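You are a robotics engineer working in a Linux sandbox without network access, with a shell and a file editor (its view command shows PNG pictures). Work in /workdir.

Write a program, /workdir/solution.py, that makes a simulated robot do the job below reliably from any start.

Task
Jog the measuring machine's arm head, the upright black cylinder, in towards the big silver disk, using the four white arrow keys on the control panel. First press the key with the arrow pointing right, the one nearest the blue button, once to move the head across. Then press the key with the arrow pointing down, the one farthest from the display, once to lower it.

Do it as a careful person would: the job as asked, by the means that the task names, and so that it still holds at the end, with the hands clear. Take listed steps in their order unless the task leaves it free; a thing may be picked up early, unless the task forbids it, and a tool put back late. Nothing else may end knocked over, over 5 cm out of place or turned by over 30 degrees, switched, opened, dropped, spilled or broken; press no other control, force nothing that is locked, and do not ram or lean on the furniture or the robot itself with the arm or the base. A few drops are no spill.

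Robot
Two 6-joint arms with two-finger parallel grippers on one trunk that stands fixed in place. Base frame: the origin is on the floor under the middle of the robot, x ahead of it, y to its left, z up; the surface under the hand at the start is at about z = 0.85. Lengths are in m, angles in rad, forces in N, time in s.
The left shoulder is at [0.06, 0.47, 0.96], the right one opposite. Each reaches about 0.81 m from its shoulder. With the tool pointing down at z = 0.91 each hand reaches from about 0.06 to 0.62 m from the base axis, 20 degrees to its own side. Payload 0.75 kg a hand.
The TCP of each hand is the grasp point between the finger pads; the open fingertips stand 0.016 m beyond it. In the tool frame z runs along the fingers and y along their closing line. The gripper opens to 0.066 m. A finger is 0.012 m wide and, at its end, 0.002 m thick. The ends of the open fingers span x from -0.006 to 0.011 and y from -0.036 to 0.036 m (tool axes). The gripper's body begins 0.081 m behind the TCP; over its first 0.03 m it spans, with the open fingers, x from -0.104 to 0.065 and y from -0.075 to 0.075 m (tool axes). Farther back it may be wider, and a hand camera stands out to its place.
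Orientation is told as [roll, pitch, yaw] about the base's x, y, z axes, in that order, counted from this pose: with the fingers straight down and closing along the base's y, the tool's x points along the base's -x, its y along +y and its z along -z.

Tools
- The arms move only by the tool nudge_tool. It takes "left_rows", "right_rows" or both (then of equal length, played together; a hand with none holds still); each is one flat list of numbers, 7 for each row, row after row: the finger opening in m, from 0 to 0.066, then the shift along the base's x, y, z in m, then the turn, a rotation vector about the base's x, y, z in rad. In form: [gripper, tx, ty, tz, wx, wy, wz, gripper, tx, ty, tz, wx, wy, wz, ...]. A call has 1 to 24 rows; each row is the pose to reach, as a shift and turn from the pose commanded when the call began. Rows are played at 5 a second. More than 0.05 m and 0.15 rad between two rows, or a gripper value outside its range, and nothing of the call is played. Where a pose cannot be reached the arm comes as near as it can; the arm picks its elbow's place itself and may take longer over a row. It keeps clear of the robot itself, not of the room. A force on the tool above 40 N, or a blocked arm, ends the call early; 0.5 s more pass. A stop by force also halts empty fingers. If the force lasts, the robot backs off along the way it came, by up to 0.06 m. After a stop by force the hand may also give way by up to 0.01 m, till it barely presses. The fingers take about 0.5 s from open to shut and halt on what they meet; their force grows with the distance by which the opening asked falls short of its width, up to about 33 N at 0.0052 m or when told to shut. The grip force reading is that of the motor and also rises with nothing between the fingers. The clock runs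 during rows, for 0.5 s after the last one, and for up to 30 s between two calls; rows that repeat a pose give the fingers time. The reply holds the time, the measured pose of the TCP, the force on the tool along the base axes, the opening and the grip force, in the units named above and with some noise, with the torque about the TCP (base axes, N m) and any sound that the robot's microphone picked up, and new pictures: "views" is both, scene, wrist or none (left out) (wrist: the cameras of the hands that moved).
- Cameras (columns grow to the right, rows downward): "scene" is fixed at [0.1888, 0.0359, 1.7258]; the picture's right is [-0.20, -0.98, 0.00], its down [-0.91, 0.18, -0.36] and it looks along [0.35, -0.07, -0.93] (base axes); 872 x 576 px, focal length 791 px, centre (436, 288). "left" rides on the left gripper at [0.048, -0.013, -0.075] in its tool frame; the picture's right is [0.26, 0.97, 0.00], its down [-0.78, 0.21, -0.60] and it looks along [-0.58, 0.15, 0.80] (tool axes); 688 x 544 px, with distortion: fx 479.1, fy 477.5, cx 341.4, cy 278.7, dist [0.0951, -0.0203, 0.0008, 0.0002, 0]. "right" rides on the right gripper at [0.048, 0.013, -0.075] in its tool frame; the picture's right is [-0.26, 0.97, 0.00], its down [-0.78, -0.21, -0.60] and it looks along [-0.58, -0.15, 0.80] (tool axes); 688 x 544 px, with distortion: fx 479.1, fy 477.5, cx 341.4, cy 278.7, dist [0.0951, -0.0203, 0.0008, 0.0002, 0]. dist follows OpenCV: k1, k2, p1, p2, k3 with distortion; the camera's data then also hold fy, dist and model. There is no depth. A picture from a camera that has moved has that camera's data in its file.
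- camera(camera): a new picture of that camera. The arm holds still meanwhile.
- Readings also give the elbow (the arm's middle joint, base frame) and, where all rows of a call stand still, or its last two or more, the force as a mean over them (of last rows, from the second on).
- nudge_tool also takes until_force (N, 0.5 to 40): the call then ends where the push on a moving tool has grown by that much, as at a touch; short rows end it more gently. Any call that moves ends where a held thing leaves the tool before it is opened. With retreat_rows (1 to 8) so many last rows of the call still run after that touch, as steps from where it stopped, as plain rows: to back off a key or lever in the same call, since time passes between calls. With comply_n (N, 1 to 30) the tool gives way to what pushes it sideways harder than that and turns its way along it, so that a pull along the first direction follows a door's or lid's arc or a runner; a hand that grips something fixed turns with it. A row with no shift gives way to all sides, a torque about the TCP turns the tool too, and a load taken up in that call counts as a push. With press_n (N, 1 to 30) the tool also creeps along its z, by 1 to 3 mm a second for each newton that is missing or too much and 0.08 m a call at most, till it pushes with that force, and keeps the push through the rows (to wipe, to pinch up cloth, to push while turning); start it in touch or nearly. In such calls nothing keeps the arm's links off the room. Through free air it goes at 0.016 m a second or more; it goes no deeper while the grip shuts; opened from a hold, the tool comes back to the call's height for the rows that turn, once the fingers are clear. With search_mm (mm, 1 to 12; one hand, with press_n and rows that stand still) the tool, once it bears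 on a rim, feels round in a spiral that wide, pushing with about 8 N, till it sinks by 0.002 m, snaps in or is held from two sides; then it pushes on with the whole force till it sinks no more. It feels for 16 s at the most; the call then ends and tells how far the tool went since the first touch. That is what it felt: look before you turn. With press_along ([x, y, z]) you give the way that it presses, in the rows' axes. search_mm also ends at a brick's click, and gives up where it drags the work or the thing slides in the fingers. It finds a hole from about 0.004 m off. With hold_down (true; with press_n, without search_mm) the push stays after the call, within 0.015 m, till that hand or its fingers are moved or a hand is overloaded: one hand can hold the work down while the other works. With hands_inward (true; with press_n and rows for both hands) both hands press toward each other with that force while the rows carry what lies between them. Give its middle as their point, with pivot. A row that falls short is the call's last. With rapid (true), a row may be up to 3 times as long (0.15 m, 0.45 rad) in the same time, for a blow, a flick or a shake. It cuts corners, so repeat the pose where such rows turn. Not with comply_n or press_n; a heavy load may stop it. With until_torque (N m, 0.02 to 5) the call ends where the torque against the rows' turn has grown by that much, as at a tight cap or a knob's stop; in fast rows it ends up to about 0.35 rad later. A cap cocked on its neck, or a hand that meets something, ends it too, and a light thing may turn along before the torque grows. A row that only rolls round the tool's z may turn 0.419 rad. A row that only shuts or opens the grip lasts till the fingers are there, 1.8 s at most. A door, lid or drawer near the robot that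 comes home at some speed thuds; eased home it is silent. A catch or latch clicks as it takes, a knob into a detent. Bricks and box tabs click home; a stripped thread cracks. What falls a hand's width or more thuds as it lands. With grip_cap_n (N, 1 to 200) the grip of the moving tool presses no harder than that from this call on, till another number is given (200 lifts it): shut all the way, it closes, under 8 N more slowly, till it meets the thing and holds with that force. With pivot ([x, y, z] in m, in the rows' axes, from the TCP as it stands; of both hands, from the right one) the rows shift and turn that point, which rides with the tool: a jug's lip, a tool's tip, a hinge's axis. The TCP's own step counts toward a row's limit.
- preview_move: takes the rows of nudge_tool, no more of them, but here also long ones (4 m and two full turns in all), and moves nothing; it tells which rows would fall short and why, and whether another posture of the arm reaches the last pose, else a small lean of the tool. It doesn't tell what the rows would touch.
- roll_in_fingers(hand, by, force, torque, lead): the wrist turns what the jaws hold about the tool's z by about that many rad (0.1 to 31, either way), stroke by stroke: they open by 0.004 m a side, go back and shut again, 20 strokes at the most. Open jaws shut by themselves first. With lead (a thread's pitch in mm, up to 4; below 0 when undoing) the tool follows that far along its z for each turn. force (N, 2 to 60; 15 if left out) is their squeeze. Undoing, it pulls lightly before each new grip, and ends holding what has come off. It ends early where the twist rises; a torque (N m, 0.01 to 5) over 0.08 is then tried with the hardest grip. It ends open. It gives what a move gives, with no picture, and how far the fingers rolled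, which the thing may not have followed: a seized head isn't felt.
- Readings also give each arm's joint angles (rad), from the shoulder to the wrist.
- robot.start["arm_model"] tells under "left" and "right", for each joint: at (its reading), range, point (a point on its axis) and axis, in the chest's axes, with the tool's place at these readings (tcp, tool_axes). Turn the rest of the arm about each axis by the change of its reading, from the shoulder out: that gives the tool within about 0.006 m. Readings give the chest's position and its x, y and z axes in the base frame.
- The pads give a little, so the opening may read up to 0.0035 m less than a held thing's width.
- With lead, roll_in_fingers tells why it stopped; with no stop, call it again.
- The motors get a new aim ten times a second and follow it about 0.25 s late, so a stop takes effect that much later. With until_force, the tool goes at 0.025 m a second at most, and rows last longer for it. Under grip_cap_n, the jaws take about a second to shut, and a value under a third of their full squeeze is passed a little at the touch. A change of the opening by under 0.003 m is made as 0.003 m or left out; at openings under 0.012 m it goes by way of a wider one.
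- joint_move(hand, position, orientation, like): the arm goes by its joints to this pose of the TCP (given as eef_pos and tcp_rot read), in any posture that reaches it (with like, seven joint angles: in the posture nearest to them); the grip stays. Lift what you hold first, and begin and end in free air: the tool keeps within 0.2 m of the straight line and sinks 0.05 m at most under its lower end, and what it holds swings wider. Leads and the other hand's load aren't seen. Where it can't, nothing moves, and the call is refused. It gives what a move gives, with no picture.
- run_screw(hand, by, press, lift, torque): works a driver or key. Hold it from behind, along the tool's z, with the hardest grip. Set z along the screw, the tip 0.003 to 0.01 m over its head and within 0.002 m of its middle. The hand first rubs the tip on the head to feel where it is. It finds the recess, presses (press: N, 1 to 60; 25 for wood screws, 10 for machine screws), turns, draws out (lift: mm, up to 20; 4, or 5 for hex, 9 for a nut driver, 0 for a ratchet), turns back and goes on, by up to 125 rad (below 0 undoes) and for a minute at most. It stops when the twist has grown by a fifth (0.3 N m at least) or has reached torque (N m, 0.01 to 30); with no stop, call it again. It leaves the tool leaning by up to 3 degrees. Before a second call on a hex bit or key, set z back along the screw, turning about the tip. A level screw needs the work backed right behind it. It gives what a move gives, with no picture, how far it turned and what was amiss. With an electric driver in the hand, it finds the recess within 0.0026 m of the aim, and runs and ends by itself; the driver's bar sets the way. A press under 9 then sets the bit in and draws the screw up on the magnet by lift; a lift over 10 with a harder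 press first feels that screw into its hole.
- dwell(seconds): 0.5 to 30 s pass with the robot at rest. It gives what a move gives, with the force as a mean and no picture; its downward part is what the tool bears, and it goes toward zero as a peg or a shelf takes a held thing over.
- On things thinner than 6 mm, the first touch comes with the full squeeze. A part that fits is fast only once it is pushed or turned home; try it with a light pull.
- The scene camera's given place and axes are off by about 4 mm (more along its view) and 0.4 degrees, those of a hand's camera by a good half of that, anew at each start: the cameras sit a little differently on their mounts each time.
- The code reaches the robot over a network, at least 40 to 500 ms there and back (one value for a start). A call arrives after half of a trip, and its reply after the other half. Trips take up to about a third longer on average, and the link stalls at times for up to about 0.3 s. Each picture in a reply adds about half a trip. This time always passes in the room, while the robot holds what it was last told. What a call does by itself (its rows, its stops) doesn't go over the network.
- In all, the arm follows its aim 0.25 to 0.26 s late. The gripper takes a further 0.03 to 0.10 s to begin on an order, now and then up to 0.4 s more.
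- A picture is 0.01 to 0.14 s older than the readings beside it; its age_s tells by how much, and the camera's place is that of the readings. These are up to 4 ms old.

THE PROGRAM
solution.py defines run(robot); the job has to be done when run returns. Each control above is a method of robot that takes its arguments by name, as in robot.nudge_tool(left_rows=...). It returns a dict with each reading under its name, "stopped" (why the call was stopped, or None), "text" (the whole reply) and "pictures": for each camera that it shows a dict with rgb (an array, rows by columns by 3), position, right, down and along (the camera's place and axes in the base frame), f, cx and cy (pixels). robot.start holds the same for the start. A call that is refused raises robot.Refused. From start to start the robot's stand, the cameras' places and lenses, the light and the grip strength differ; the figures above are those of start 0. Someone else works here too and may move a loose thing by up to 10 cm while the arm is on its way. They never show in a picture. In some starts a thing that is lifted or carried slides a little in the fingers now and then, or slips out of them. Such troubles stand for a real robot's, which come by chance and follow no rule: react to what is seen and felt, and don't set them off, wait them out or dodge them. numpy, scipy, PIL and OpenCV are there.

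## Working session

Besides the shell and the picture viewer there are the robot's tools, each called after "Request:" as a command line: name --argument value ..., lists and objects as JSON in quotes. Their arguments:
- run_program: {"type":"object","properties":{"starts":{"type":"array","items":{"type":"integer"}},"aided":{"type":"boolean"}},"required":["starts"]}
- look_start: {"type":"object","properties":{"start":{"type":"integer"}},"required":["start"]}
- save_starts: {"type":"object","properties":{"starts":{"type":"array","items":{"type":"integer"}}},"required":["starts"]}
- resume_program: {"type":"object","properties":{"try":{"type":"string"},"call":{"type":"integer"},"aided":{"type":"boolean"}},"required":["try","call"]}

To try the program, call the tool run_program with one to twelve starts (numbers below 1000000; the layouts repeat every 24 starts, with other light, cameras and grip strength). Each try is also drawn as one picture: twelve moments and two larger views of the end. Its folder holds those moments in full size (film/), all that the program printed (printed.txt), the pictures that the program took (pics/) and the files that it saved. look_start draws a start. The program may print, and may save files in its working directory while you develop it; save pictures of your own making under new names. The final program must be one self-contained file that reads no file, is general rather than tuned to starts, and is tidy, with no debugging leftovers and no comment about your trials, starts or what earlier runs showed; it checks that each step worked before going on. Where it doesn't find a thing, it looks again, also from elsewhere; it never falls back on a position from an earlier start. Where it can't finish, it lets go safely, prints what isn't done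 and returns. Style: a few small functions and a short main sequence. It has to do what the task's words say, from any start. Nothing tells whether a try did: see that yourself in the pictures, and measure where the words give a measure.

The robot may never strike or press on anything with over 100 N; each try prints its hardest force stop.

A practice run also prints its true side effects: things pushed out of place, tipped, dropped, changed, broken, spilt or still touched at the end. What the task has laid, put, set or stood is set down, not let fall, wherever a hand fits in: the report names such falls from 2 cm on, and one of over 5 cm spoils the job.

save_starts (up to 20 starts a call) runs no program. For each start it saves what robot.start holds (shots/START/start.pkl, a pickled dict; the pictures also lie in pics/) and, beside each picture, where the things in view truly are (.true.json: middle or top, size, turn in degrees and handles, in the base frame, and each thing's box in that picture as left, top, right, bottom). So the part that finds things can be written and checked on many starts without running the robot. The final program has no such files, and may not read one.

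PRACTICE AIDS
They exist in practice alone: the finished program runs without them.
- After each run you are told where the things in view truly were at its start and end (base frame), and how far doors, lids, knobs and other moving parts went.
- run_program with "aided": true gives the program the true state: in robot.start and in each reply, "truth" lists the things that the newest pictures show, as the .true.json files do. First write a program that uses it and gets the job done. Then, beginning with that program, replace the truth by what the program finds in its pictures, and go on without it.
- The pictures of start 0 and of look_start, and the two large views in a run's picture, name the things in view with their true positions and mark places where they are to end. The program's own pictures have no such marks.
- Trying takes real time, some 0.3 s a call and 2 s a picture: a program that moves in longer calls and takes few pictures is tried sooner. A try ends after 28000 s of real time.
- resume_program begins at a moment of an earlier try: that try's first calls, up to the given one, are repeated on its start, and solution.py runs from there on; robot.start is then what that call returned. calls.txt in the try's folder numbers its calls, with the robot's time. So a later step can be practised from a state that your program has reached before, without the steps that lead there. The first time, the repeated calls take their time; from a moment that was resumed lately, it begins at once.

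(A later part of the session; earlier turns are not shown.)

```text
truly, at the end (base frame, m): jog right key middle [0.522, 0.028, 0.885], slid to -0.0 (shut 0.0, open 0.002); jog down key middle [0.504, 0.064, 0.885], slid to -0.0 (shut 0.0, open 0.002); speed dial middle [0.537, 0.162, 0.89], turned to 60.0 degrees (shut 0.0, open 120.0); jog left key middle [0.522, 0.1, 0.885], slid to -0.0 (shut 0.0, open 0.002); axis dial middle [0.537, 0.258, 0.89], turned to 0.0 degrees (shut 0.0, open 120.0); scan key middle [0.518, -0.185, 0.885], slid to -0.0 (shut 0.0, open 0.002); alumina sample middle [0.527, -0.339, 0.859], turned -90.0 degrees; jog up key middle [0.543, 0.064, 0.885], slid to -0.0 (shut 0.0, open 0.002); graphite sample middle [0.527, -0.401, 0.86], turned -90.0 degrees; measure key middle [0.518, -0.135, 0.885], slid to -0.0 (shut 0.0, open 0.002); home key middle [0.518, -0.035, 0.885], slid to -0.0 (shut 0.0, open 0.002); sample tray middle [0.558, -0.37, 0.854], turned -90.0 degrees; mains switch middle [0.607, 0.255, 0.89], turned to 90.0 degrees (shut 0.0, open 90.0); zero key middle [0.518, -0.085, 0.885], slid to -0.0 (shut 0.0, open 0.002); emergency stop middle [0.597, -0.178, 0.905], slid to -0.0 (shut 0.0, open 0.006); steel sample middle [0.589, -0.308, 0.858], turned -90.0 degrees
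truly, parts that move: jog right key slides from 0 (shut) to 2 (open) mm: -0 at the start, -0 to 2.5 on the way, -0 at the end; jog down key slides from 0 (shut) to 2 (open) mm: -0 at the start, -0 to 2.5 on the way, -0 at the end; zero key slides from 0 (shut) to 2 (open) mm: -0 at the start, -0 to -0 on the way, -0 at the end; measure key slides from 0 (shut) to 2 (open) mm: -0 at the start, -0 to -0 on the way, -0 at the end; home key slides from 0 (shut) to 2 (open) mm: -0 at the start, -0 to -0 on the way, -0 at the end; jog left key slides from 0 (shut) to 2 (open) mm: -0 at the start, -0 to -0 on the way, -0 at the end; scan key slides from 0 (shut) to 2 (open) mm: -0 at the start, -0 to -0 on the way, -0 at the end; speed dial turns from 0 (shut) to 120 (open) degrees: 60 at the start, 60 to 60 on the way, 60 at the end
t=4.1 n=5 d=[36.4 42.4 -6.5] F=[10.0, -14.6, 8.2] |F|=20  
TIP [11.  -0.5 19.9]
t=7.2 n=10 d=[ 68.9 -66.9 -69.6] F=[7.0, -11.2, 2.7] |F|=13  
   sight dlru [ 6.8  2.5 -5.6] [1.9 0.8 1. ] down [-128.6   37.1  115.6]
t=9.7 n=9 d=[145.7 -72.1 -60.8] F=[-14.6, 12.4, -2.1] |F|=19  
   sight u [ 3.8 -1.8 -8.5] [1.4 1.2 0.9] right [-5.3 -2.9 55.6]
t=10.9 n=3 d=[  5.3   2.9 -23.8] F=[1.2, -2.1, 6.3] |F|=7  
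   sight ru [ 1.8 -2.5 -7.8] [1.7 1.1 0.7] right [ 0.2 -2.  37.3]
t=12.1 n=3 d=[ -0.2   2.  -12.8] F=[0.5, -2.4, 5.8] |F|=6  
   sight dru [ 1.5 -2.6 -7.4] [1.5 0.7 0.4] right [-1.3 -0.  25.8]
t=13.4 n=3 d=[ 1.3  0.  -5.9] F=[1.2, -2.3, 6.4] |F|=7  
   sight dru [ 2.3 -3.  -7.9] [2.1 1.7 0.4] right [ 0.9  0.1 19.2]
t=15.8 n=9 d=[ -0.   -0.  -43.2] F=[-1.7, 0.9, 14.2] |F|=14  click
BOTTOM h=-6.5 [-1.7, 0.9, 14.2] [('jog right key', 0.0025)]
t=17.4 n=4 d=[  0.   0. 120.] F=[1.0, 1.0, -7.7] |F|=8  
t=19.9 n=10 d=[-152.5   66.2   55.2] F=[10.1, -11.0, 0.2] |F|=15  
   sight dlru [ 7.   1.4 -5.2] [1.9 1.  1.2] down [-124.1   31.7  141.2]
DIFF 0.924
Pressed the right key once; the X counter moved.
t=21.2 n=3 d=[ -8.1  -0.7 -19.3] F=[8.0, -10.8, 1.5] |F|=14  
   sight dlru [ 6.9  2.3 -5.4] [1.8 0.9 1. ] down [-133.9   34.8  125.1]
t=23.6 n=9 d=[134.1 -34.9 -70.1] F=[-13.2, 9.2, -2.1] |F|=16  
   sight lru [ 2.4 -2.3 -8.1] [1.8 1.6 0.3] down [-9.2 -2.  58. ]
t=25.1 n=4 d=[  9.2   2.  -25.2] F=[1.0, -2.7, 6.3] |F|=7  
   sight dlru [ 1.6 -3.1 -7.8] [1.9 1.9 0.1] down [ 0.3 -2.7 36.7]
t=26.3 n=3 d=[ -0.3   2.7 -12.4] F=[1.4, -1.1, 5.7] |F|=6  
   sight dlru [ 1.2 -3.6 -7.8] [1.9 1.9 0. ] down [-0.7 -1.7 24.3]
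t=27.5 n=3 d=[ 0.7  1.7 -5. ] F=[0.9, -2.6, 6.1] |F|=7  
   sight dlr [ 0.8 -3.8 -7.7] [1.9 1.8 0. ] down [-0.4  0.1 20. ]
t=30.0 n=9 d=[ -0.  -0. -44.] F=[-3.0, 3.0, 16.5] |F|=17  click
BOTTOM h=-6.2 [-3.0, 3.0, 16.5] [('jog down key', 0.0025)]
t=31.4 n=4 d=[  0.   0. 120.] F=[-0.3, -0.3, -8.7] |F|=9  
t=33.5 n=8 d=[-133.8   31.2   50.9] F=[10.1, -10.9, 0.0] |F|=15  
   sight dlru [ 6.6  1.8 -5.1] [1.8 0.8 1.2] down [-121.7   34.3  138. ]
DIFF 0.938
Pressed the down key once; the Z counter moved.
t=36.1 n=10 d=[-76.4  66.7  62.4] F=[-8.2, 10.9, -11.0] |F|=18

start 31: the program ran to its end; ended at 32 s after 18 calls; force stops 0; side effects: none; picture: runs/010_start31/film.png
truly, at the start (base frame, m): jog right key middle [0.572, 0.028, 0.885], slid to -0.0 (shut 0.0, open 0.002); jog down key middle [0.554, 0.064, 0.885], slid to -0.0 (shut 0.0, open 0.002); gold-coated disk middle [0.475, -0.76, 0.913], turned -90.0 degrees; jog left key middle [0.572, 0.1, 0.885], slid to -0.0 (shut 0.0, open 0.002); speed dial middle [0.587, 0.162, 0.89], turned to 60.0 degrees (shut 0.0, open 120.0); spray bottle middle [0.64, -0.54, 0.985], turned -90.0 degrees; axis dial middle [0.587, 0.258, 0.89], turned to 0.0 degrees (shut 0.0, open 120.0); jog up key middle [0.593, 0.064, 0.885], slid to -0.0 (shut 0.0, open 0.002); home key middle [0.568, -0.035, 0.885], slid to -0.0 (shut 0.0, open 0.002); mains switch middle [0.657, 0.255, 0.89], turned to 90.0 degrees (shut 0.0, open 90.0); zero key middle [0.568, -0.085, 0.885], slid to -0.0 (shut 0.0, open 0.002); graphite sample middle [0.577, -0.401, 0.86], turned -90.0 degrees
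truly, at the end (base frame, m): jog right key middle [0.572, 0.028, 0.885], slid to -0.0 (shut 0.0, open 0.002); jog down key middle [0.554, 0.064, 0.885], slid to -0.0 (shut 0.0, open 0.002); gold-coated disk middle [0.475, -0.76, 0.913], turned -90.0 degrees; jog left key middle [0.572, 0.1, 0.885], slid to -0.0 (shut 0.0, open 0.002); speed dial middle [0.587, 0.162, 0.89], turned to 60.0 degrees (shut 0.0, open 120.0); spray bottle middle [0.64, -0.54, 0.985], turned -90.0 degrees; axis dial middle [0.587, 0.258, 0.89], turned to 0.0 degrees (shut 0.0, open 120.0); jog up key middle [0.593, 0.064, 0.885], slid to -0.0 (shut 0.0, open 0.002); home key middle [0.568, -0.035, 0.885], slid to -0.0 (shut 0.0, open 0.002); mains switch middle [0.657, 0.255, 0.89], turned to 90.0 degrees (shut 0.0, open 90.0); zero key middle [0.568, -0.085, 0.885], slid to -0.0 (shut 0.0, open 0.002); graphite sample middle [0.577, -0.401, 0.86], turned -90.0 degrees
truly, parts that move: jog right key slides from 0 (shut) to 2 (open) mm: -0 at the start, -0 to 2.5 on the way, -0 at the end; jog down key slides from 0 (shut) to 2 (open) mm: -0 at the start, -0 to 2.5 on the way, -0 at the end; jog left key slides from 0 (shut) to 2 (open) mm: -0 at the start, -0 to -0 on the way, -0 at the end; speed dial turns from 0 (shut) to 120 (open) degrees: 60 at the start, 60 to 60 on the way, 60 at the end; axis dial turns from 0 (shut) to 120 (open) degrees: 0 at the start, 0 to 0 on the way, 0 at the end; jog up key slides from 0 (shut) to 2 (open) mm: -0 at the start, -0 to -0 on the way, -0 at the end; home key slides from 0 (shut) to 2 (open) mm: -0 at the start, -0 to -0 on the way, -0 at the end; mains switch turns from 0 (shut) to 90 (open) degrees: 90 at the start, 90 to 90 on the way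, 90 at the end
t=1.2 n=3 d=[-8.7 -9.6 -6.5] F=[7.1, -6.7, 6.9] |F|=12  
TIP [ 4.4  1.7 14.8]
t=4.2 n=10 d=[113.8 -85.3 -82.8] F=[1.2, -3.0, 6.9] |F|=8  
   sight dlru [-4.9 -7.1 -0.6] [-1.4  0.2  0.1] down [-146.2   13.3  125.9]
t=6.9 n=10 d=[163.7 -49.6 -70.7] F=[-16.8, 12.9, -2.0] |F|=21  
   sight ru [-4.1 -6.6 -0.7] [-1.4  0.2  0.2] right [-0.2  1.5 46.7]
t=8.1 n=3 d=[  0.2  -1.5 -18.4] F=[2.9, -3.7, 5.9] |F|=8  
   sight dru [-4.1 -6.5 -1.2] [-1.5 -0.9  0.4] right [ 1.5 -0.2 31.6]
t=9.4 n=3 d=[-1.5  0.2 -9.4] F=[0.9, 0.6, 4.9] |F|=5  
   sight dru [-3.8 -6.7 -1.5] [-1.3 -0.   0.4] right [ 0.5  1.3 21.6]
t=12.0 n=10 d=[ -0.   -0.  -45.6] F=[7.6, -4.9, 16.7] |F|=19  click
BOTTOM h=-3.1 [7.6, -4.9, 16.7] [('jog right key', 0.0025)]
t=13.4 n=4 d=[  0.   0. 120.] F=[-1.9, 1.4, -8.3] |F|=9  
t=15.9 n=10 d=[-156.2   55.6   58.5] F=[10.6, -12.7, 3.2] |F|=17  
   sight dlru [-5.2 -7.7 -1.8] [-1.3 -0.1  0.2] down [-134.8   16.9  141.3]
DIFF 0.898
Pressed the right key once; the X counter moved.
t=17.2 n=3 d=[ -2.2   3.7 -19.4] F=[8.3, -9.7, 0.9] |F|=13  
   sight dlru [-4.7 -7.3 -2. ] [-1.3 -0.1  0.1] down [-139.    20.6  123.5]
t=19.6 n=9 d=[139.  -20.7 -68.4] F=[-16.6, 12.6, -3.7] |F|=21  
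   sight lru [-3.6 -6.7 -1.3] [-1.3 -0.3  0.3] down [-2.3  4.1 64. ]
t=21.1 n=4 d=[  2.3  -4.1 -28.8] F=[-0.3, -0.7, 4.7] |F|=5  
   sight dlru [-3.1 -6.8 -1.5] [-1.3 -0.2  0.4] down [ 2.6  0.1 38.8]
t=22.3 n=3 d=[ -2.6  -0.1 -13.7] F=[4.1, -2.3, 6.1] |F|=8  
   sight dlru [-3.2 -6.5 -1.3] [-1.3 -0.3  0.4] down [ 0.4  0.8 26.4]
t=23.5 n=3 d=[-0.4 -0.8 -6.3] F=[2.0, 0.1, 5.9] |F|=6  
   sight dlru [-3.6 -6.6 -1.1] [-1.2 -0.5  0.5] down [-0.6  0.1 19.6]
t=26.0 n=9 d=[ -0.   -0.  -43.6] F=[-0.1, 0.1, 16.9] |F|=17  click
BOTTOM h=-2.9 [-0.1, 0.1, 16.9] [('jog down key', 0.0025)]
t=27.4 n=4 d=[  0.   0. 120.] F=[-0.4, 1.6, -8.1] |F|=8  click
t=29.5 n=8 d=[-137.    21.3   55.1] F=[11.0, -11.7, 1.0] |F|=16  
   sight dlru [-5.  -7.9 -1.4] [-1.3 -0.   0.2] down [-135.4   15.2  138. ]
DIFF 0.904
Pressed the down key once; the Z counter moved.
t=32.1 n=10 d=[-119.1   88.2   64.5] F=[-2.9, 3.0, -9.0] |F|=10

start 40: the program ran to its end; ended at 43 s after 20 calls; force stops 0; side effects: none; picture: runs/010_start40/film.png
truly, at the start (base frame, m): jog right key middle [0.572, 0.028, 0.885], slid to -0.0 (shut 0.0, open 0.002); jog down key middle [0.554, 0.064, 0.885], slid to -0.0 (shut 0.0, open 0.002); zero key middle [0.568, -0.085, 0.885], slid to -0.0 (shut 0.0, open 0.002); measure key middle [0.568, -0.135, 0.885], slid to -0.0 (shut 0.0, open 0.002); home key middle [0.568, -0.035, 0.885], slid to -0.0 (shut 0.0, open 0.002); jog left key middle [0.572, 0.1, 0.885], slid to -0.0 (shut 0.0, open 0.002); scan key middle [0.568, -0.185, 0.885], slid to -0.0 (shut 0.0, open 0.002); speed dial middle [0.587, 0.162, 0.89], turned to 60.0 degrees (shut 0.0, open 120.0); axis dial middle [0.587, 0.258, 0.89], turned to 0.0 degrees (shut 0.0, open 120.0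); jog up key middle [0.593, 0.064, 0.885], slid to -0.0 (shut 0.0, open 0.002); emergency stop middle [0.647, -0.178, 0.905], slid to -0.0 (shut 0.0, open 0.006); mains switch middle [0.657, 0.255, 0.89], turned to 90.0 degrees (shut 0.0, open 90.0)
truly, at the end (base frame, m): jog right key middle [0.572, 0.028, 0.885], slid to -0.0 (shut 0.0, open 0.002); jog down key middle [0.554, 0.064, 0.885], slid to -0.0 (shut 0.0, open 0.002); jog left key middle [0.572, 0.1, 0.885], slid to -0.0 (shut 0.0, open 0.002); speed dial middle [0.587, 0.162, 0.89], turned to 60.0 degrees (shut 0.0, open 120.0); axis dial middle [0.587, 0.258, 0.89], turned to 0.0 degrees (shut 0.0, open 120.0); scan key middle [0.568, -0.185, 0.885], slid to -0.0 (shut 0.0, open 0.002); jog up key middle [0.593, 0.064, 0.885], slid to -0.0 (shut 0.0, open 0.002); alumina sample middle [0.577, -0.339, 0.859], turned -90.0 degrees; graphite sample middle [0.577, -0.401, 0.86], turned -90.0 degrees; measure key middle [0.568, -0.135, 0.885], slid to -0.0 (shut 0.0, open 0.002); home key middle [0.568, -0.035, 0.885], slid to -0.0 (shut 0.0, open 0.002); sample tray middle [0.608, -0.37, 0.854], turned -90.0 degrees; zero key middle [0.568, -0.085, 0.885], slid to -0.0 (shut 0.0, open 0.002); mains switch middle [0.657, 0.255, 0.89], turned to 90.0 degrees (shut 0.0, open 90.0); emergency stop middle [0.647, -0.178, 0.905], slid to -0.0 (shut 0.0, open 0.006); steel sample middle [0.639, -0.308, 0.858], turned -90.0 degrees
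truly, parts that move: jog right key slides from 0 (shut) to 2 (open) mm: -0 at the start, -0 to 2.5 on the way, -0 at the end; jog down key slides from 0 (shut) to 2 (open) mm: -0 at the start, -0 to 2.5 on the way, -0 at the end; zero key slides from 0 (shut) to 2 (open) mm: -0 at the start, -0 to -0 on the way, -0 at the end; measure key slides from 0 (shut) to 2 (open) mm: -0 at the start, -0 to -0 on the way, -0 at the end; home key slides from 0 (shut) to 2 (open) mm: -0 at the start, -0 to -0 on the way, -0 at the end; jog left key slides from 0 (shut) to 2 (open) mm: -0 at the start, -0 to -0 on the way, -0 at the end; scan key slides from 0 (shut) to 2 (open) mm: -0 at the start, -0 to -0 on the way, -0 at the end; speed dial turns from 0 (shut) to 120 (open) degrees: 60 at the start, 60 to 60 on the way, 60 at the end
t=4.3 n=4 d=[-14.2  -0.1 -40.2] F=[12.1, -14.3, 8.9] |F|=21  
TIP [ 7.5 -2.7 17.9]
t=8.0 n=10 d=[117.6 -73.9 -72.5] F=[-0.2, -1.7, 6.9] |F|=7  
   sight dlru [ 0.7 14.3  4.1] [-5.6  4.8  4.6] down [-142.4   34.6  137.9]
t=11.1 n=10 d=[159.6 -72.2 -81.8] F=[-20.6, 18.4, -3.3] |F|=28  
   sight u [ 1.8 15.4  5.2] [-5.4  4.7  4.6] right [-0.5  1.5 48.4]
t=12.7 n=3 d=[  0.5  -1.5 -19.4] F=[0.2, 0.8, 5.2] |F|=5  
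   sight ru [ 3.6 15.7  4. ] [-5.6  4.7  4.6] right [ 3.7 -0.1 32.3]
t=14.4 n=3 d=[-3.7  0.1 -9.8] F=[6.0, -4.7, 5.3] |F|=9  
   sight dru [ 3.1 16.3  3.8] [-5.7  4.5  4.8] right [ 1.4  3.1 18.7]
t=16.0 n=3 d=[-1.4 -3.1 -3. ] F=[-3.8, 5.0, 3.8] |F|=7  
   sight dru [ 3.5 16.5  3.6] [-5.8  4.4  4.8] right [ 0.3  1.2 17.8]
t=18.8 n=9 d=[ -0.   -0.  -41.8] F=[3.7, -4.1, 16.9] |F|=18  click, click
BOTTOM h=-0.8 [3.7, -4.1, 16.9] [('jog right key', 0.0025)]
t=20.6 n=4 d=[  0.   0. 120.] F=[0.8, 1.0, -8.4] |F|=8  
t=23.2 n=9 d=[-155.2   54.1   60.2] F=[11.8, -13.4, 0.9] |F|=18  
   sight dlru [-0.2 13.7  2.4] [-5.3  5.1  4.4] down [-137.3   12.2  140.6]
DIFF 0.892
Pressed the right key once; the X counter moved.
t=24.9 n=3 d=[ -0.3   6.5 -18.9] F=[10.2, -15.5, 2.4] |F|=19  
   sight dlru [-0.4 14.7  2.3] [-5.3  4.9  4.7] down [-142.3   19.5  121.8]
t=27.9 n=9 d=[142.4 -19.4 -66.9] F=[-16.8, 12.9, -2.5] |F|=21  
   sight lu [ 3.  16.   4.4] [-5.5  4.3  5.2] down [ 1.6  3.3 68.6]
t=29.8 n=4 d=[ -1.6  -3.3 -31.5] F=[2.4, -1.6, 6.0] |F|=7  
   sight lru [ 3.5 17.4  3.8] [-5.8  4.1  5.3] down [ 4.1  3.7 41.5]
t=31.4 n=3 d=[ -4.1  -3.7 -15.3] F=[1.8, -1.7, 6.3] |F|=7  
   sight dlru [ 4.1 18.   3.7] [-6.1  4.2  5.1] down [ 0.8  0.  26.3]
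t=33.1 n=3 d=[-0.8 -0.  -6.2] F=[3.2, -2.3, 4.8] |F|=6  
   sight dlru [ 3.9 18.1  3.6] [-5.9  3.7  5.4] down [-0.8  0.6 19.3]
t=35.9 n=9 d=[ -0.   -0.  -43.3] F=[-1.7, 0.5, 18.9] |F|=19  click
BOTTOM h=-0.6 [-1.7, 0.5, 18.9] [('jog down key', 0.0025)]
t=37.6 n=4 d=[  0.   0. 120.] F=[-1.2, 1.1, -7.3] |F|=7  
t=40.0 n=8 d=[-135.5   18.1   56.4] F=[10.8, -11.6, -0.5] |F|=16  
   sight dlru [-0.4 14.1  2.6] [-5.3  5.   4.6] down [-138.5   10.9  134.7]
DIFF 0.921
Pressed the down key once; the Z counter moved.
t=43.1 n=10 d=[-119.2   85.5   67.7] F=[-4.2, 6.7, -9.8] |F|=13

start 55: the program ran to its end; ended at 41 s after 19 calls; force stops 0; side effects: none; picture: runs/010_start55/film.png
truly, at the start (base frame, m): jog right key middle [0.572, 0.028, 0.885], slid to -0.0 (shut 0.0, open 0.002); jog down key middle [0.554, 0.064, 0.885], slid to -0.0 (shut 0.0, open 0.002); jog left key middle [0.572, 0.1, 0.885], slid to -0.0 (shut 0.0, open 0.002); speed dial middle [0.587, 0.162, 0.89], turned to 60.0 degrees (shut 0.0, open 120.0); home key middle [0.568, -0.035, 0.885], slid to -0.0 (shut 0.0, open 0.002); axis dial middle [0.587, 0.258, 0.89], turned to 0.0 degrees (shut 0.0, open 120.0); zero key middle [0.568, -0.085, 0.885], slid to -0.0 (shut 0.0, open 0.002); measure key middle [0.568, -0.135, 0.885], slid to -0.0 (shut 0.0, open 0.002); jog up key middle [0.593, 0.064, 0.885], slid to -0.0 (shut 0.0, open 0.002); scan key middle [0.568, -0.185, 0.885], slid to -0.0 (shut 0.0, open 0.002); mains switch middle [0.657, 0.255, 0.89], turned to 90.0 degrees (shut 0.0, open 90.0); emergency stop middle [0.647, -0.178, 0.905], slid to -0.0 (shut 0.0, open 0.006)
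truly, at the end (base frame, m): jog right key middle [0.572, 0.028, 0.885], slid to -0.0 (shut 0.0, open 0.002); jog down key middle [0.554, 0.064, 0.885], slid to -0.0 (shut 0.0, open 0.002); jog left key middle [0.572, 0.1, 0.885], slid to -0.0 (shut 0.0, open 0.002); speed dial middle [0.587, 0.162, 0.89], turned to 60.0 degrees (shut 0.0, open 120.0); axis dial middle [0.587, 0.258, 0.89], turned to 0.0 degrees (shut 0.0, open 120.0); scan key middle [0.568, -0.185, 0.885], slid to -0.0 (shut 0.0, open 0.002); jog up key middle [0.593, 0.064, 0.885], slid to -0.0 (shut 0.0, open 0.002); alumina sample middle [0.577, -0.339, 0.859], turned -90.0 degrees; measure key middle [0.568, -0.135, 0.885], slid to -0.0 (shut 0.0, open 0.002); graphite sample middle [0.577, -0.401, 0.86], turned -90.0 degrees; home key middle [0.568, -0.035, 0.885], slid to -0.0 (shut 0.0, open 0.002); zero key middle [0.568, -0.085, 0.885], slid to -0.0 (shut 0.0, open 0.002); sample tray middle [0.608, -0.37, 0.854], turned -90.0 degrees; emergency stop middle [0.647, -0.178, 0.905], slid to -0.0 (shut 0.0, open 0.006); mains switch middle [0.657, 0.255, 0.89], turned to 90.0 degrees (shut 0.0, open 90.0); steel sample middle [0.639, -0.308, 0.858], turned -90.0 degrees
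truly, parts that move: jog right key slides from 0 (shut) to 2 (open) mm: -0 at the start, -0 to 2.5 on the way, -0 at the end; jog down key slides from 0 (shut) to 2 (open) mm: -0 at the start, -0 to 2.5 on the way, -0 at the end; jog left key slides from 0 (shut) to 2 (open) mm: -0 at the start, -0 to -0 on the way, -0 at the end; speed dial turns from 0 (shut) to 120 (open) degrees: 60 at the start, 60 to 60 on the way, 60 at the end; home key slides from 0 (shut) to 2 (open) mm: -0 at the start, -0 to -0 on the way, -0 at the end; axis dial turns from 0 (shut) to 120 (open) degrees: 0 at the start, 0 to 0 on the way, 0 at the end; zero key slides from 0 (shut) to 2 (open) mm: -0 at the start, -0 to -0 on the way, -0 at the end; measure key slides from 0 (shut) to 2 (open) mm: -0 at the start, -0 to -0 on the way, -0 at the end
t=4.1 n=3 d=[-13.3  -2.8  -6.3] F=[11.7, -12.5, 7.5] |F|=19  
TIP [ 8.   2.1 17.3]
t=7.7 n=10 d=[122.  -81.6 -72.7] F=[1.6, -2.1, 6.8] |F|=7  
   sight dlru [ 6.8 -2.7  3.1] [-1.2  0.2  0.4] down [-137.7   16.6  132.9]
t=10.7 n=10 d=[155.4 -53.1 -77.7] F=[-18.7, 16.7, -2.6] |F|=25  
   sight u [ 7.2 -2.2  3.6] [-1.1  0.1  0.4] right [-0.1  0.6 48.4]
t=12.3 n=3 d=[  0.1  -0.6 -19.5] F=[2.8, -2.5, 6.3] |F|=7  
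   sight ru [ 8.6 -1.9  2.2] [-1.2  0.1  0.3] right [ 1.8  0.4 33.4]
t=13.9 n=3 d=[ -1.8  -0.4 -10.5] F=[3.7, -2.8, 5.8] |F|=7  
   sight dru [ 9.  -2.5  1.9] [-1.   0.   0.8] right [ 1.7  0.6 21.9]
t=16.9 n=10 d=[ -0.   -0.  -45.9] F=[4.2, -3.9, 15.3] |F|=16  click, click
BOTTOM h=-3.7 [4.2, -3.9, 15.3] [('jog right key', 0.0025)]
t=18.6 n=4 d=[  0.   0. 120.] F=[-2.2, 2.0, -6.6] |F|=7  
t=21.4 n=10 d=[-158.6   53.3   55.6] F=[10.6, -12.2, 3.8] |F|=17  
   sight dlru [ 7.  -3.2  2.1] [-1.2  0.1  0.4] down [-139.2   13.5  139. ]
DIFF 0.899
Pressed the right key once; the X counter moved.
t=23.0 n=3 d=[  1.2   4.3 -17.2] F=[8.8, -12.6, 3.9] |F|=16  
   sight dlru [ 7.2 -3.3  1.7] [-1.2  0.   0.5] down [-141.6   17.1  124.9]
t=25.8 n=9 d=[141.6 -17.2 -69.9] F=[-17.1, 12.0, -3.0] |F|=21  
   sight lu [ 8.8 -2.   2.2] [-1.1 -0.1  0.6] down [ 2.6  5.7 60.3]
t=27.5 n=4 d=[ -2.6  -5.7 -26.6] F=[-0.3, 1.7, 5.0] |F|=5  
   sight dlru [ 8.9 -1.8  2.3] [-1.2  0.   0.6] down [ 2.   1.4 38.8]
t=29.1 n=3 d=[ -2.   -1.4 -13.7] F=[3.4, -2.2, 6.4] |F|=8  
   sight dlru [ 8.9 -2.1  2.5] [-1.2 -0.1  0.7] down [-0.  -1.7 26.6]
t=30.8 n=3 d=[ 0.   1.7 -6.4] F=[-0.6, 1.3, 4.4] |F|=5  
   sight dlr [ 8.6 -1.8  2.7] [-1.2  0.   0.6] down [-2.  -0.1 19.4]
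t=33.5 n=9 d=[ -0.   -0.  -43.4] F=[-1.4, 1.5, 16.9] |F|=17  click
BOTTOM h=-3.2 [-1.4, 1.5, 16.9] [('jog down key', 0.0025)]
t=35.3 n=4 d=[  0.   0. 120.] F=[-0.8, 0.6, -8.1] |F|=8  
t=37.7 n=8 d=[-136.1   17.4   54.8] F=[11.0, -11.7, -0.1] |F|=16  
   sight dlru [ 7.  -3.4  2. ] [-1.2  0.   0.4] down [-134.4   15.6  136.1]
DIFF 0.915
Pressed the down key once; the Z counter moved.
t=40.7 n=10 d=[-127.7   83.    64.8] F=[-0.2, 0.8, -6.6] |F|=7
```

```bash
cd /workdir; cat dev/main.py; echo ------; cat dev/logwrap.py; echo ------; cat dev/probe.py; echo -----; cat dev/show.py; ls runs
```

```text
"""Jog the measuring machine's head: press the right arrow key once, then the down arrow key once.

The left hand presses with its shut fingertips, leaning outward for reach. Its camera measures
where the fingertips truly are against the keypad, and watches the display's X and Z counters.
Places on the level are complex numbers x + iy; heights count from the tops of the keys.
"""
import itertools
from collections import namedtuple

import cv2
import numpy as np
from scipy.optimize import least_squares
from scipy.spatial.transform import Rotation

# The panel's build, from the keypad's middle: real towards the display, imaginary to the left.
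ARROWS = {"up": 0.0206 + 0j, "left": 0.0356j, "down": -0.0176 + 0j, "right": -0.0356j}
BLUE_BUTTON = -0.004 - 0.099j
COUNTERS = {"X": (-0.071, -0.007), "Z": (-0.151, -0.101)}  # sideways span of the digits
COUNTER_LINE, COUNTER_HEIGHT, DISPLAY_SLOPE = 0.0805, 0.017, 0.577
KEY_TOP = 0.85 + 0.038  # bench plus panel; the hand camera measures the true distance

# The robot.
SHOULDER = 0.06 + 0.47j
TOOL_DOWN = np.diag([-1.0, 1.0, -1.0])
CAMERA = np.array([0.048, -0.013, -0.075])  # tool frame
FINGERTIP = np.array([0.007, 0.0, 0.017])  # tool frame: the lowest edge when the hand leans
OPEN, SHUT = 0.066, 0.0
LEAN, ROLL = np.radians(40), 0.4
REST = np.array([0.29, 0.17, 1.09])

Keypad = namedtuple("Keypad", "middle heading")


class NotDone(Exception):
    """A step of the job could not be finished."""


def point(place, height=0.0):
    """Base-frame points for places and heights."""
    return np.stack(np.broadcast_arrays(np.real(place), np.imag(place), KEY_TOP + height), -1)


def on_panel(keypad, offset, height=0.0):
    return point(keypad.middle + keypad.heading * offset, height)


def project(picture, points):
    """Pixels at which a picture shows base-frame points."""
    rays = points - picture["position"]
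    depth = np.maximum(rays @ picture["along"], 1e-3)
    x, y = rays @ picture["right"] / depth, rays @ picture["down"] / depth
    k1, k2, p1, p2, _ = picture.get("dist", np.zeros(5))
    r2 = np.minimum(x * x + y * y, 2.0)
    radial = 1 + k1 * r2 + k2 * r2 * r2
    u = x * radial + 2 * p1 * x * y + p2 * (r2 + 2 * x * x)
    v = y * radial + 2 * p2 * x * y + p1 * (r2 + 2 * y * y)
    return np.stack([picture["f"] * u + picture["cx"], picture.get("fy", picture["f"]) * v + picture["cy"]], -1)


def sample(picture, points):
    """The picture's colours at a grid of base-frame points, lightly smoothed."""
    pixels = project(picture, points).astype(np.float32)
    return cv2.GaussianBlur(cv2.remap(picture["rgb"], pixels, None, cv2.INTER_LINEAR).astype(np.float32), (0, 0), 1.0)


def blobs(mask, places, smallest, largest):
    """Middle, fullness (1 for a disc) and third moment of each blob with an area in the range."""
    cell = abs(places[0, 1] - places[0, 0]) ** 2
    _, labels, stats, _ = cv2.connectedComponentsWithStats(mask.astype(np.uint8))
    for label, (left, top, width, height, count) in enumerate(stats):
        if label and smallest < count * cell < largest:
            box = np.s_[top:top + height, left:left + width]
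            spot = places[box][labels[box] == label]
            spokes = spot - spot.mean()
            spread = np.mean(abs(spokes) ** 2)
            yield spot.mean(), count * cell / (2 * np.pi * spread), np.mean(spokes**3) / spread**1.5


def find_marks(picture, middle, half_width):
    """Dark triangles (place, third moment) and blue discs (place) in a top view of the key plane."""
    span = np.arange(-half_width, half_width, 0.0005)
    places = middle + span[:, None] + 1j * span
    colours = sample(picture, point(places))
    grey = colours.mean(-1)
    ground = cv2.morphologyEx(grey, cv2.MORPH_CLOSE, np.ones((33, 33), np.uint8))
    triangles = [(place, moment) for darkness in (0.75, 0.55)
                 for place, full, moment in blobs(grey < darkness * ground, places, 25e-6, 110e-6)
                 if full > 0.7 and abs(moment) > 0.45]
    red, green, blue = colours.transpose(2, 0, 1)
    is_blue = (blue > 1.8 * red + 5) & (blue > 1.2 * green)
    return triangles, [place for place, full, _ in blobs(is_blue, places, 220e-6, 800e-6) if full > 0.85]


def name_arrows(triangles, keypad, within):
    """Places of the triangles that lie and point as the keypad's arrows do, by name."""
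    return {name: place for name, offset in ARROWS.items() for place, moment in triangles
            if abs(place - keypad.middle - keypad.heading * offset) < within
            and abs(np.angle(moment / (keypad.heading * offset) ** 3)) < 0.7}


def diamonds(triangles):
    """Every keypad whose four arrows are among the triangles."""
    for (left, _), (right, _) in itertools.permutations(triangles, 2):
        keypad = Keypad((left + right) / 2, (left - right) / (ARROWS["left"] - ARROWS["right"]))
        if 0.75 < abs(keypad.heading) < 1.3 and len(name_arrows(triangles, keypad, 0.007)) == 4:
            yield keypad


def rows_through(steps, opening):
    """The flat rows of nudge_tool for a list of six-number steps."""
    return [float(value) for step in steps for value in (opening, *step)]


def leaning(keypad):
    """Tool axes that lean from the shoulder towards the keypad, the camera on the near side."""
    bearing = np.angle(keypad.middle - SHOULDER)
    return Rotation.from_euler("ZYZ", [bearing, -LEAN, ROLL]).as_matrix() @ TOOL_DOWN


class Hand:
    """The left hand: its last readings, and the shift and turn (error) that make them true."""

    def __init__(self, robot):
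        self.robot, self.reply = robot, robot.start
        self.tip, self.error = FINGERTIP, np.zeros(6)

    def pose(self, error=None):
        """The fingertip's place and the tool's axes."""
        error = self.error if error is None else error
        axes = Rotation.from_euler("xyz", self.reply["left_tcp_rot"]).as_matrix() @ TOOL_DOWN
        place = self.reply["left_eef_pos"] + axes @ self.tip
        return place + error[:3], Rotation.from_rotvec(error[3:]).as_matrix() @ axes

    def picture(self, error=None):
        """The hand camera's last picture, with the camera where it truly is."""
        picture = self.reply["pictures"]["left"]
        (read_place, read_axes), (place, axes) = self.pose(np.zeros(6)), self.pose(error)
        turn = axes @ read_axes.T
        return {**picture, **{name: turn @ picture[name] for name in ("right", "down", "along")},
                "position": place + turn @ (picture["position"] - read_place)}

    def play(self, steps, opening, **options):
        self.reply = self.robot.nudge_tool(left_rows=rows_through(steps, opening), **options)

    def move(self, place, axes, opening, views="wrist"):
        """Take the fingertip straight to a place, turning to the axes (None: no turn), and settle."""
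        now, now_axes = self.pose()
        axes = now_axes if axes is None else axes
        shift = place - now - (axes - now_axes) @ self.tip
        turn = Rotation.from_matrix(axes @ now_axes.T).as_rotvec()
        count = min(22, 1 + int(max(np.linalg.norm(shift) / 0.025, np.linalg.norm(turn) / 0.1)))
        shares = np.minimum(np.arange(1, count + 3) / count, 1)
        self.play(np.outer(shares, np.r_[shift, turn]), opening, views=views)

    def rise(self):
        """Go straight up until the fingertip is clear of the controls."""
        for _ in range(3):
            if self.pose()[0][2] < KEY_TOP + 0.04:
                self.move(self.pose()[0] + [0, 0, 0.045], None, SHUT, views="none")


def make_room(hand):
    """Draw the idle right hand aside, out of the left hand's way and the cameras' view."""
    aside = -0.30 - hand.reply["right_eef_pos"][1]
    if aside < 0:
        steps = np.outer(np.linspace(0.1, 1, 10), [0, aside, 0, 0, 0, 0])
        hand.reply = hand.robot.nudge_tool(right_rows=rows_through(steps, OPEN))


def measure_fingertip(hand):
    """Find the peak of the shut fingers against the bench, since the camera sits a little off."""
    for shift in ([0, 0, 0], [0.03, -0.04, 0], [-0.02, 0.08, 0]):
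        hand.move(REST + shift, TOOL_DOWN, SHUT)
        picture, (place, axes) = hand.picture(), hand.pose()
        expected = project(picture, place)
        left, top = expected.astype(int) - 45
        window = cv2.GaussianBlur(picture["rgb"][top:top + 100, left:left + 90].mean(-1), (0, 0), 1.5)
        bench, finger = np.median(window[:8]), np.median(window[-8:])
        _, labels = cv2.connectedComponents((window < (bench + finger) / 2).astype(np.uint8))
        rows, columns = np.nonzero(labels == labels[-1, 45])
        peak = columns[rows <= rows.min() + 2]
        if finger < 0.75 * bench and rows.min() > 10 and np.ptp(peak) < 30:
            off = np.array([left + peak.mean(), top + rows.min()]) - expected
            off *= (place - picture["position"]) @ picture["along"] / picture["f"]
            hand.tip = hand.tip + axes.T @ (off[0] * picture["right"] + off[1] * picture["down"])
            return


def pictures_of_bench(hand):
    """Pictures to search: the scene as it is, then with the hand aside, then from the hand."""
    yield hand.robot.camera(camera="scene")["pictures"]["scene"]
    hand.move(REST + [-0.05, 0.17, 0], TOOL_DOWN, OPEN, views="scene")
    yield hand.reply["pictures"]["scene"]
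    for place in (0.36 + 0.06j, 0.42 + 0.12j, 0.34 - 0.03j, 0.40 + 0.22j):
        hand.move(point(place, 0.19), leaning(Keypad(place + 0.15, 1)), OPEN)
        yield hand.picture()


def find_keypad(hand):
    """The diamond of arrow keys that has the blue button beside its right arrow."""
    for picture in pictures_of_bench(hand):
        triangles, discs = find_marks(picture, 0.55 + 0j, 0.35)
        for middle, heading in diamonds(triangles):
            if any(abs(disc - middle - heading * BLUE_BUTTON) < 0.015 for disc in discs):
                return Keypad(middle, heading / abs(heading))
    raise NotDone("the arrow keys were not found")


def sight(hand, keypad):
    """Correct the hand's pose by the arrows that its camera sees; return their names."""
    for _ in range(2):
        triangles, _ = find_marks(hand.picture(), keypad.middle, 0.13)
        seen_as = next((k for k in diamonds(triangles) if abs(np.angle(k.heading / keypad.heading)) < 0.5), keypad)
        arrows = name_arrows(triangles, seen_as, 0.01)
        if not arrows:
            break
        pixels = project(hand.picture(), point(list(arrows.values())))
        points = on_panel(keypad, np.array([ARROWS[name] for name in arrows]))
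        doubt = np.repeat((0.03, 0.15) if len(arrows) == 4 else (0.002, 0.01), 3)

        def misfit(error):
            return np.r_[2 * (project(hand.picture(error), points) - pixels).ravel(), (error - hand.error) / doubt]

        hand.error = least_squares(misfit, hand.error, x_scale=doubt).x
    return set(arrows)


def counter_points(keypad, counter):
    """A grid over one counter's digits on the sloping display, with a margin of 3 mm."""
    first, last = COUNTERS[counter]
    up = np.arange(-0.011, 0.011, 0.00025)[:, None]
    across = np.arange(first - 0.003, last + 0.003, 0.00025)
    return on_panel(keypad, COUNTER_LINE + up + 1j * across, COUNTER_HEIGHT + DISPLAY_SLOPE * up)


def read_counter(hand, keypad, counter):
    """A straightened picture (0 dark, 1 lit) of one counter, taken between the open fingers."""
    axes = leaning(keypad)
    view = axes @ (FINGERTIP - CAMERA) / np.linalg.norm(FINGERTIP - CAMERA)
    points = counter_points(keypad, counter)
    focus = on_panel(keypad, 0.05 - 0.055j)  # between the keypad and the counters
    for distance in (0.25, 0.25, 0.28, 0.22, 0.31):
        hand.move(focus - distance * view, axes, OPEN)
        if len(sight(hand, keypad)) < 4:
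            continue
        picture = hand.picture()
        aside = project(picture, points)[..., 0] - project(picture, hand.pose()[0])[0]
        green = sample(picture, points)[..., 1]
        dark, lit = np.percentile(green, [10, 97])
        if -145 < aside.min() and aside.max() < 118 and lit > 1.8 * dark:
            return (green - dark) / (lit - dark)
    raise NotDone(f"the {counter} counter could not be seen")


def difference(before, after):
    """The greatest difference between two pictures of a counter, once they are lined up."""
    before, after = (cv2.GaussianBlur(digits.astype(np.float32), (0, 0), 3) for digits in (before, after))
    digits = before[10:-10, 10:-10]
    left, top = cv2.minMaxLoc(cv2.matchTemplate(after, digits, cv2.TM_CCOEFF_NORMED))[3]
    return abs(after[top:top + digits.shape[0], left:left + digits.shape[1]] - digits).max()


def aim(hand, keypad, key):
    """Bring the fingertip just over a key's middle; tell whether it got there.

    Every step also goes down, which keeps the joints' friction taken up for the press.
    """
    target = on_panel(keypad, ARROWS[key])
    hand.move(target + [0, 0, 0.055], leaning(keypad), SHUT)
    for _ in range(10):
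        seen = sight(hand, keypad)
        place = hand.pose()[0]
        height, miss = place[2] - KEY_TOP, np.linalg.norm((place - target)[:2])
        if key in seen and (height < 0.022 and miss < 0.002 or height < 0.013 and miss < 0.004):
            return True
        if height < 0.01:
            break
        hand.move(target + [0, 0, height - max(0.003, 0.6 * (height - 0.016))], None, SHUT)
    return False


def tap(hand, overtravel):
    """Press down and lift off in one call, as the head runs for as long as a key is held.

    The soft arm turns the overtravel into a push of a few newtons. Tell whether a click was heard.
    """
    depth = hand.pose()[0][2] - KEY_TOP + overtravel
    down = np.linspace(0, -depth, 2 + int(depth / 0.005))[1:]
    heights = np.r_[down, np.array([0, 0.045, 0.09, 0.12, 0.12]) - depth]
    hand.play(np.outer(heights, [0, 0, 1, 0, 0, 0]), SHUT)
    return "click" in hand.reply["text"]


def jog(hand, keypad, key, counter):
    """Press a key once and see its counter change; try again only if the key did not go down."""
    before = read_counter(hand, keypad, counter)
    overtravel = 0.024
    for _ in range(4):
        aimed = aim(hand, keypad, key)
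        clicked = aimed and tap(hand, overtravel)
        hand.rise()
        if aimed:
            if difference(before, read_counter(hand, keypad, counter)) > 0.35:
                print(f"Pressed the {key} key once; the {counter} counter moved.")
                return
            if clicked:
                raise NotDone(f"the {key} key clicked, but the {counter} counter did not move")
            overtravel += 0.008
    raise NotDone(f"the {key} key could not be pressed")


def run(robot):
    hand = Hand(robot)
    try:
        make_room(hand)
        measure_fingertip(hand)
        keypad = find_keypad(hand)
        jog(hand, keypad, "right", "X")
        jog(hand, keypad, "down", "Z")
    except (NotDone, robot.Refused) as trouble:
        print(f"The job is not done: {trouble}.")
    hand.rise()
    hand.move(REST, TOOL_DOWN, SHUT, views="none")
------


import pickle as _pk
_log=[]
_run,_sight,_diff,_play,_mf,_tap=run,sight,difference,Hand.play,measure_fingertip,tap
def sight(hand,keypad):
    s=_sight(hand,keypad); p=hand.pose()[0]
    rel={k:((p-on_panel(keypad,ARROWS[k]))*1e3).round(1) for k in('right','down')}
    k=min(rel,key=lambda k:np.linalg.norm(rel[k]))
    _log.append(('sight',hand.reply,hand.error,hand.tip,tuple(keypad)))
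    print('   sight',''.join(sorted(x[0] for x in s)),(hand.error[:3]*1e3).round(1),np.degrees(hand.error[3:]).round(1),k,rel[k]); return s
def difference(a,b):
    d=_diff(a,b); print('DIFF',round(float(d),3)); _log.append(('diff',a,b)); return d
def _p(self,steps,opening,**o):
    _play(self,steps,opening,**o); r=self.reply
    print(f"t={r['clock']:.1f} n={len(steps)} d={(np.array(steps[-1][:3])*1e3).round(1)} F={r['left_force']} |F|={np.linalg.norm(r['left_force']):.0f} {r['stopped'] or ''} {r.get('heard','')}")
Hand.play=_p
def measure_fingertip(hand):
    _mf(hand); print('TIP',(hand.tip*1e3).round(1)); _log.append(('tip',hand.reply,hand.tip))
def run(robot):
    try: _run(robot)
    finally: _pk.dump(_log,open('log.pkl','wb'))
------


def tap(hand, overtravel):
    depth = hand.pose()[0][2] - KEY_TOP + overtravel
    down = np.linspace(0, -depth, 2 + int(depth / 0.005))[1:]
    hand.play(np.outer(down, [0, 0, 1, 0, 0, 0]), SHUT, views='wrist')
    r=hand.reply
    print('BOTTOM h=%.1f'%((hand.pose()[0][2]-KEY_TOP)*1e3),r['left_force'],[(t['name'],t['now']) for t in r['truth'] if 'key' in t['name'] and abs(t['now'])>1e-4])
    _log.append(('bottom',r,hand.error,hand.tip))
    hand.play(np.outer([0.045,0.09,0.12,0.12], [0, 0, 1, 0, 0, 0]), SHUT)
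    return 'click' in r['text']
-----
import pickle,sys,cv2,numpy as np
log=pickle.load(open(sys.argv[1]+'/log.pkl','rb'))
ims=[l[1]['pictures']['left']['rgb'][:340] for l in log if l[0] in('sight','tip')]
sel=[int(a) for a in sys.argv[2:]] or range(len(ims))
ims=[ims[i] for i in sel]
while len(ims)%3: ims.append(ims[0]*0)
im=np.vstack([np.hstack(ims[i:i+3]) for i in range(0,len(ims),3)])
cv2.imwrite('dev/a.png',cv2.resize(im[...,::-1],None,fx=.75,fy=.75,interpolation=cv2.INTER_AREA))
003_start0
004_start0
005_start1
006_start1
009_start48
010_start15
010_start17
010_start2
010_start23
010_start3
010_start31
010_start4
010_start40
010_start55
010_start7
```

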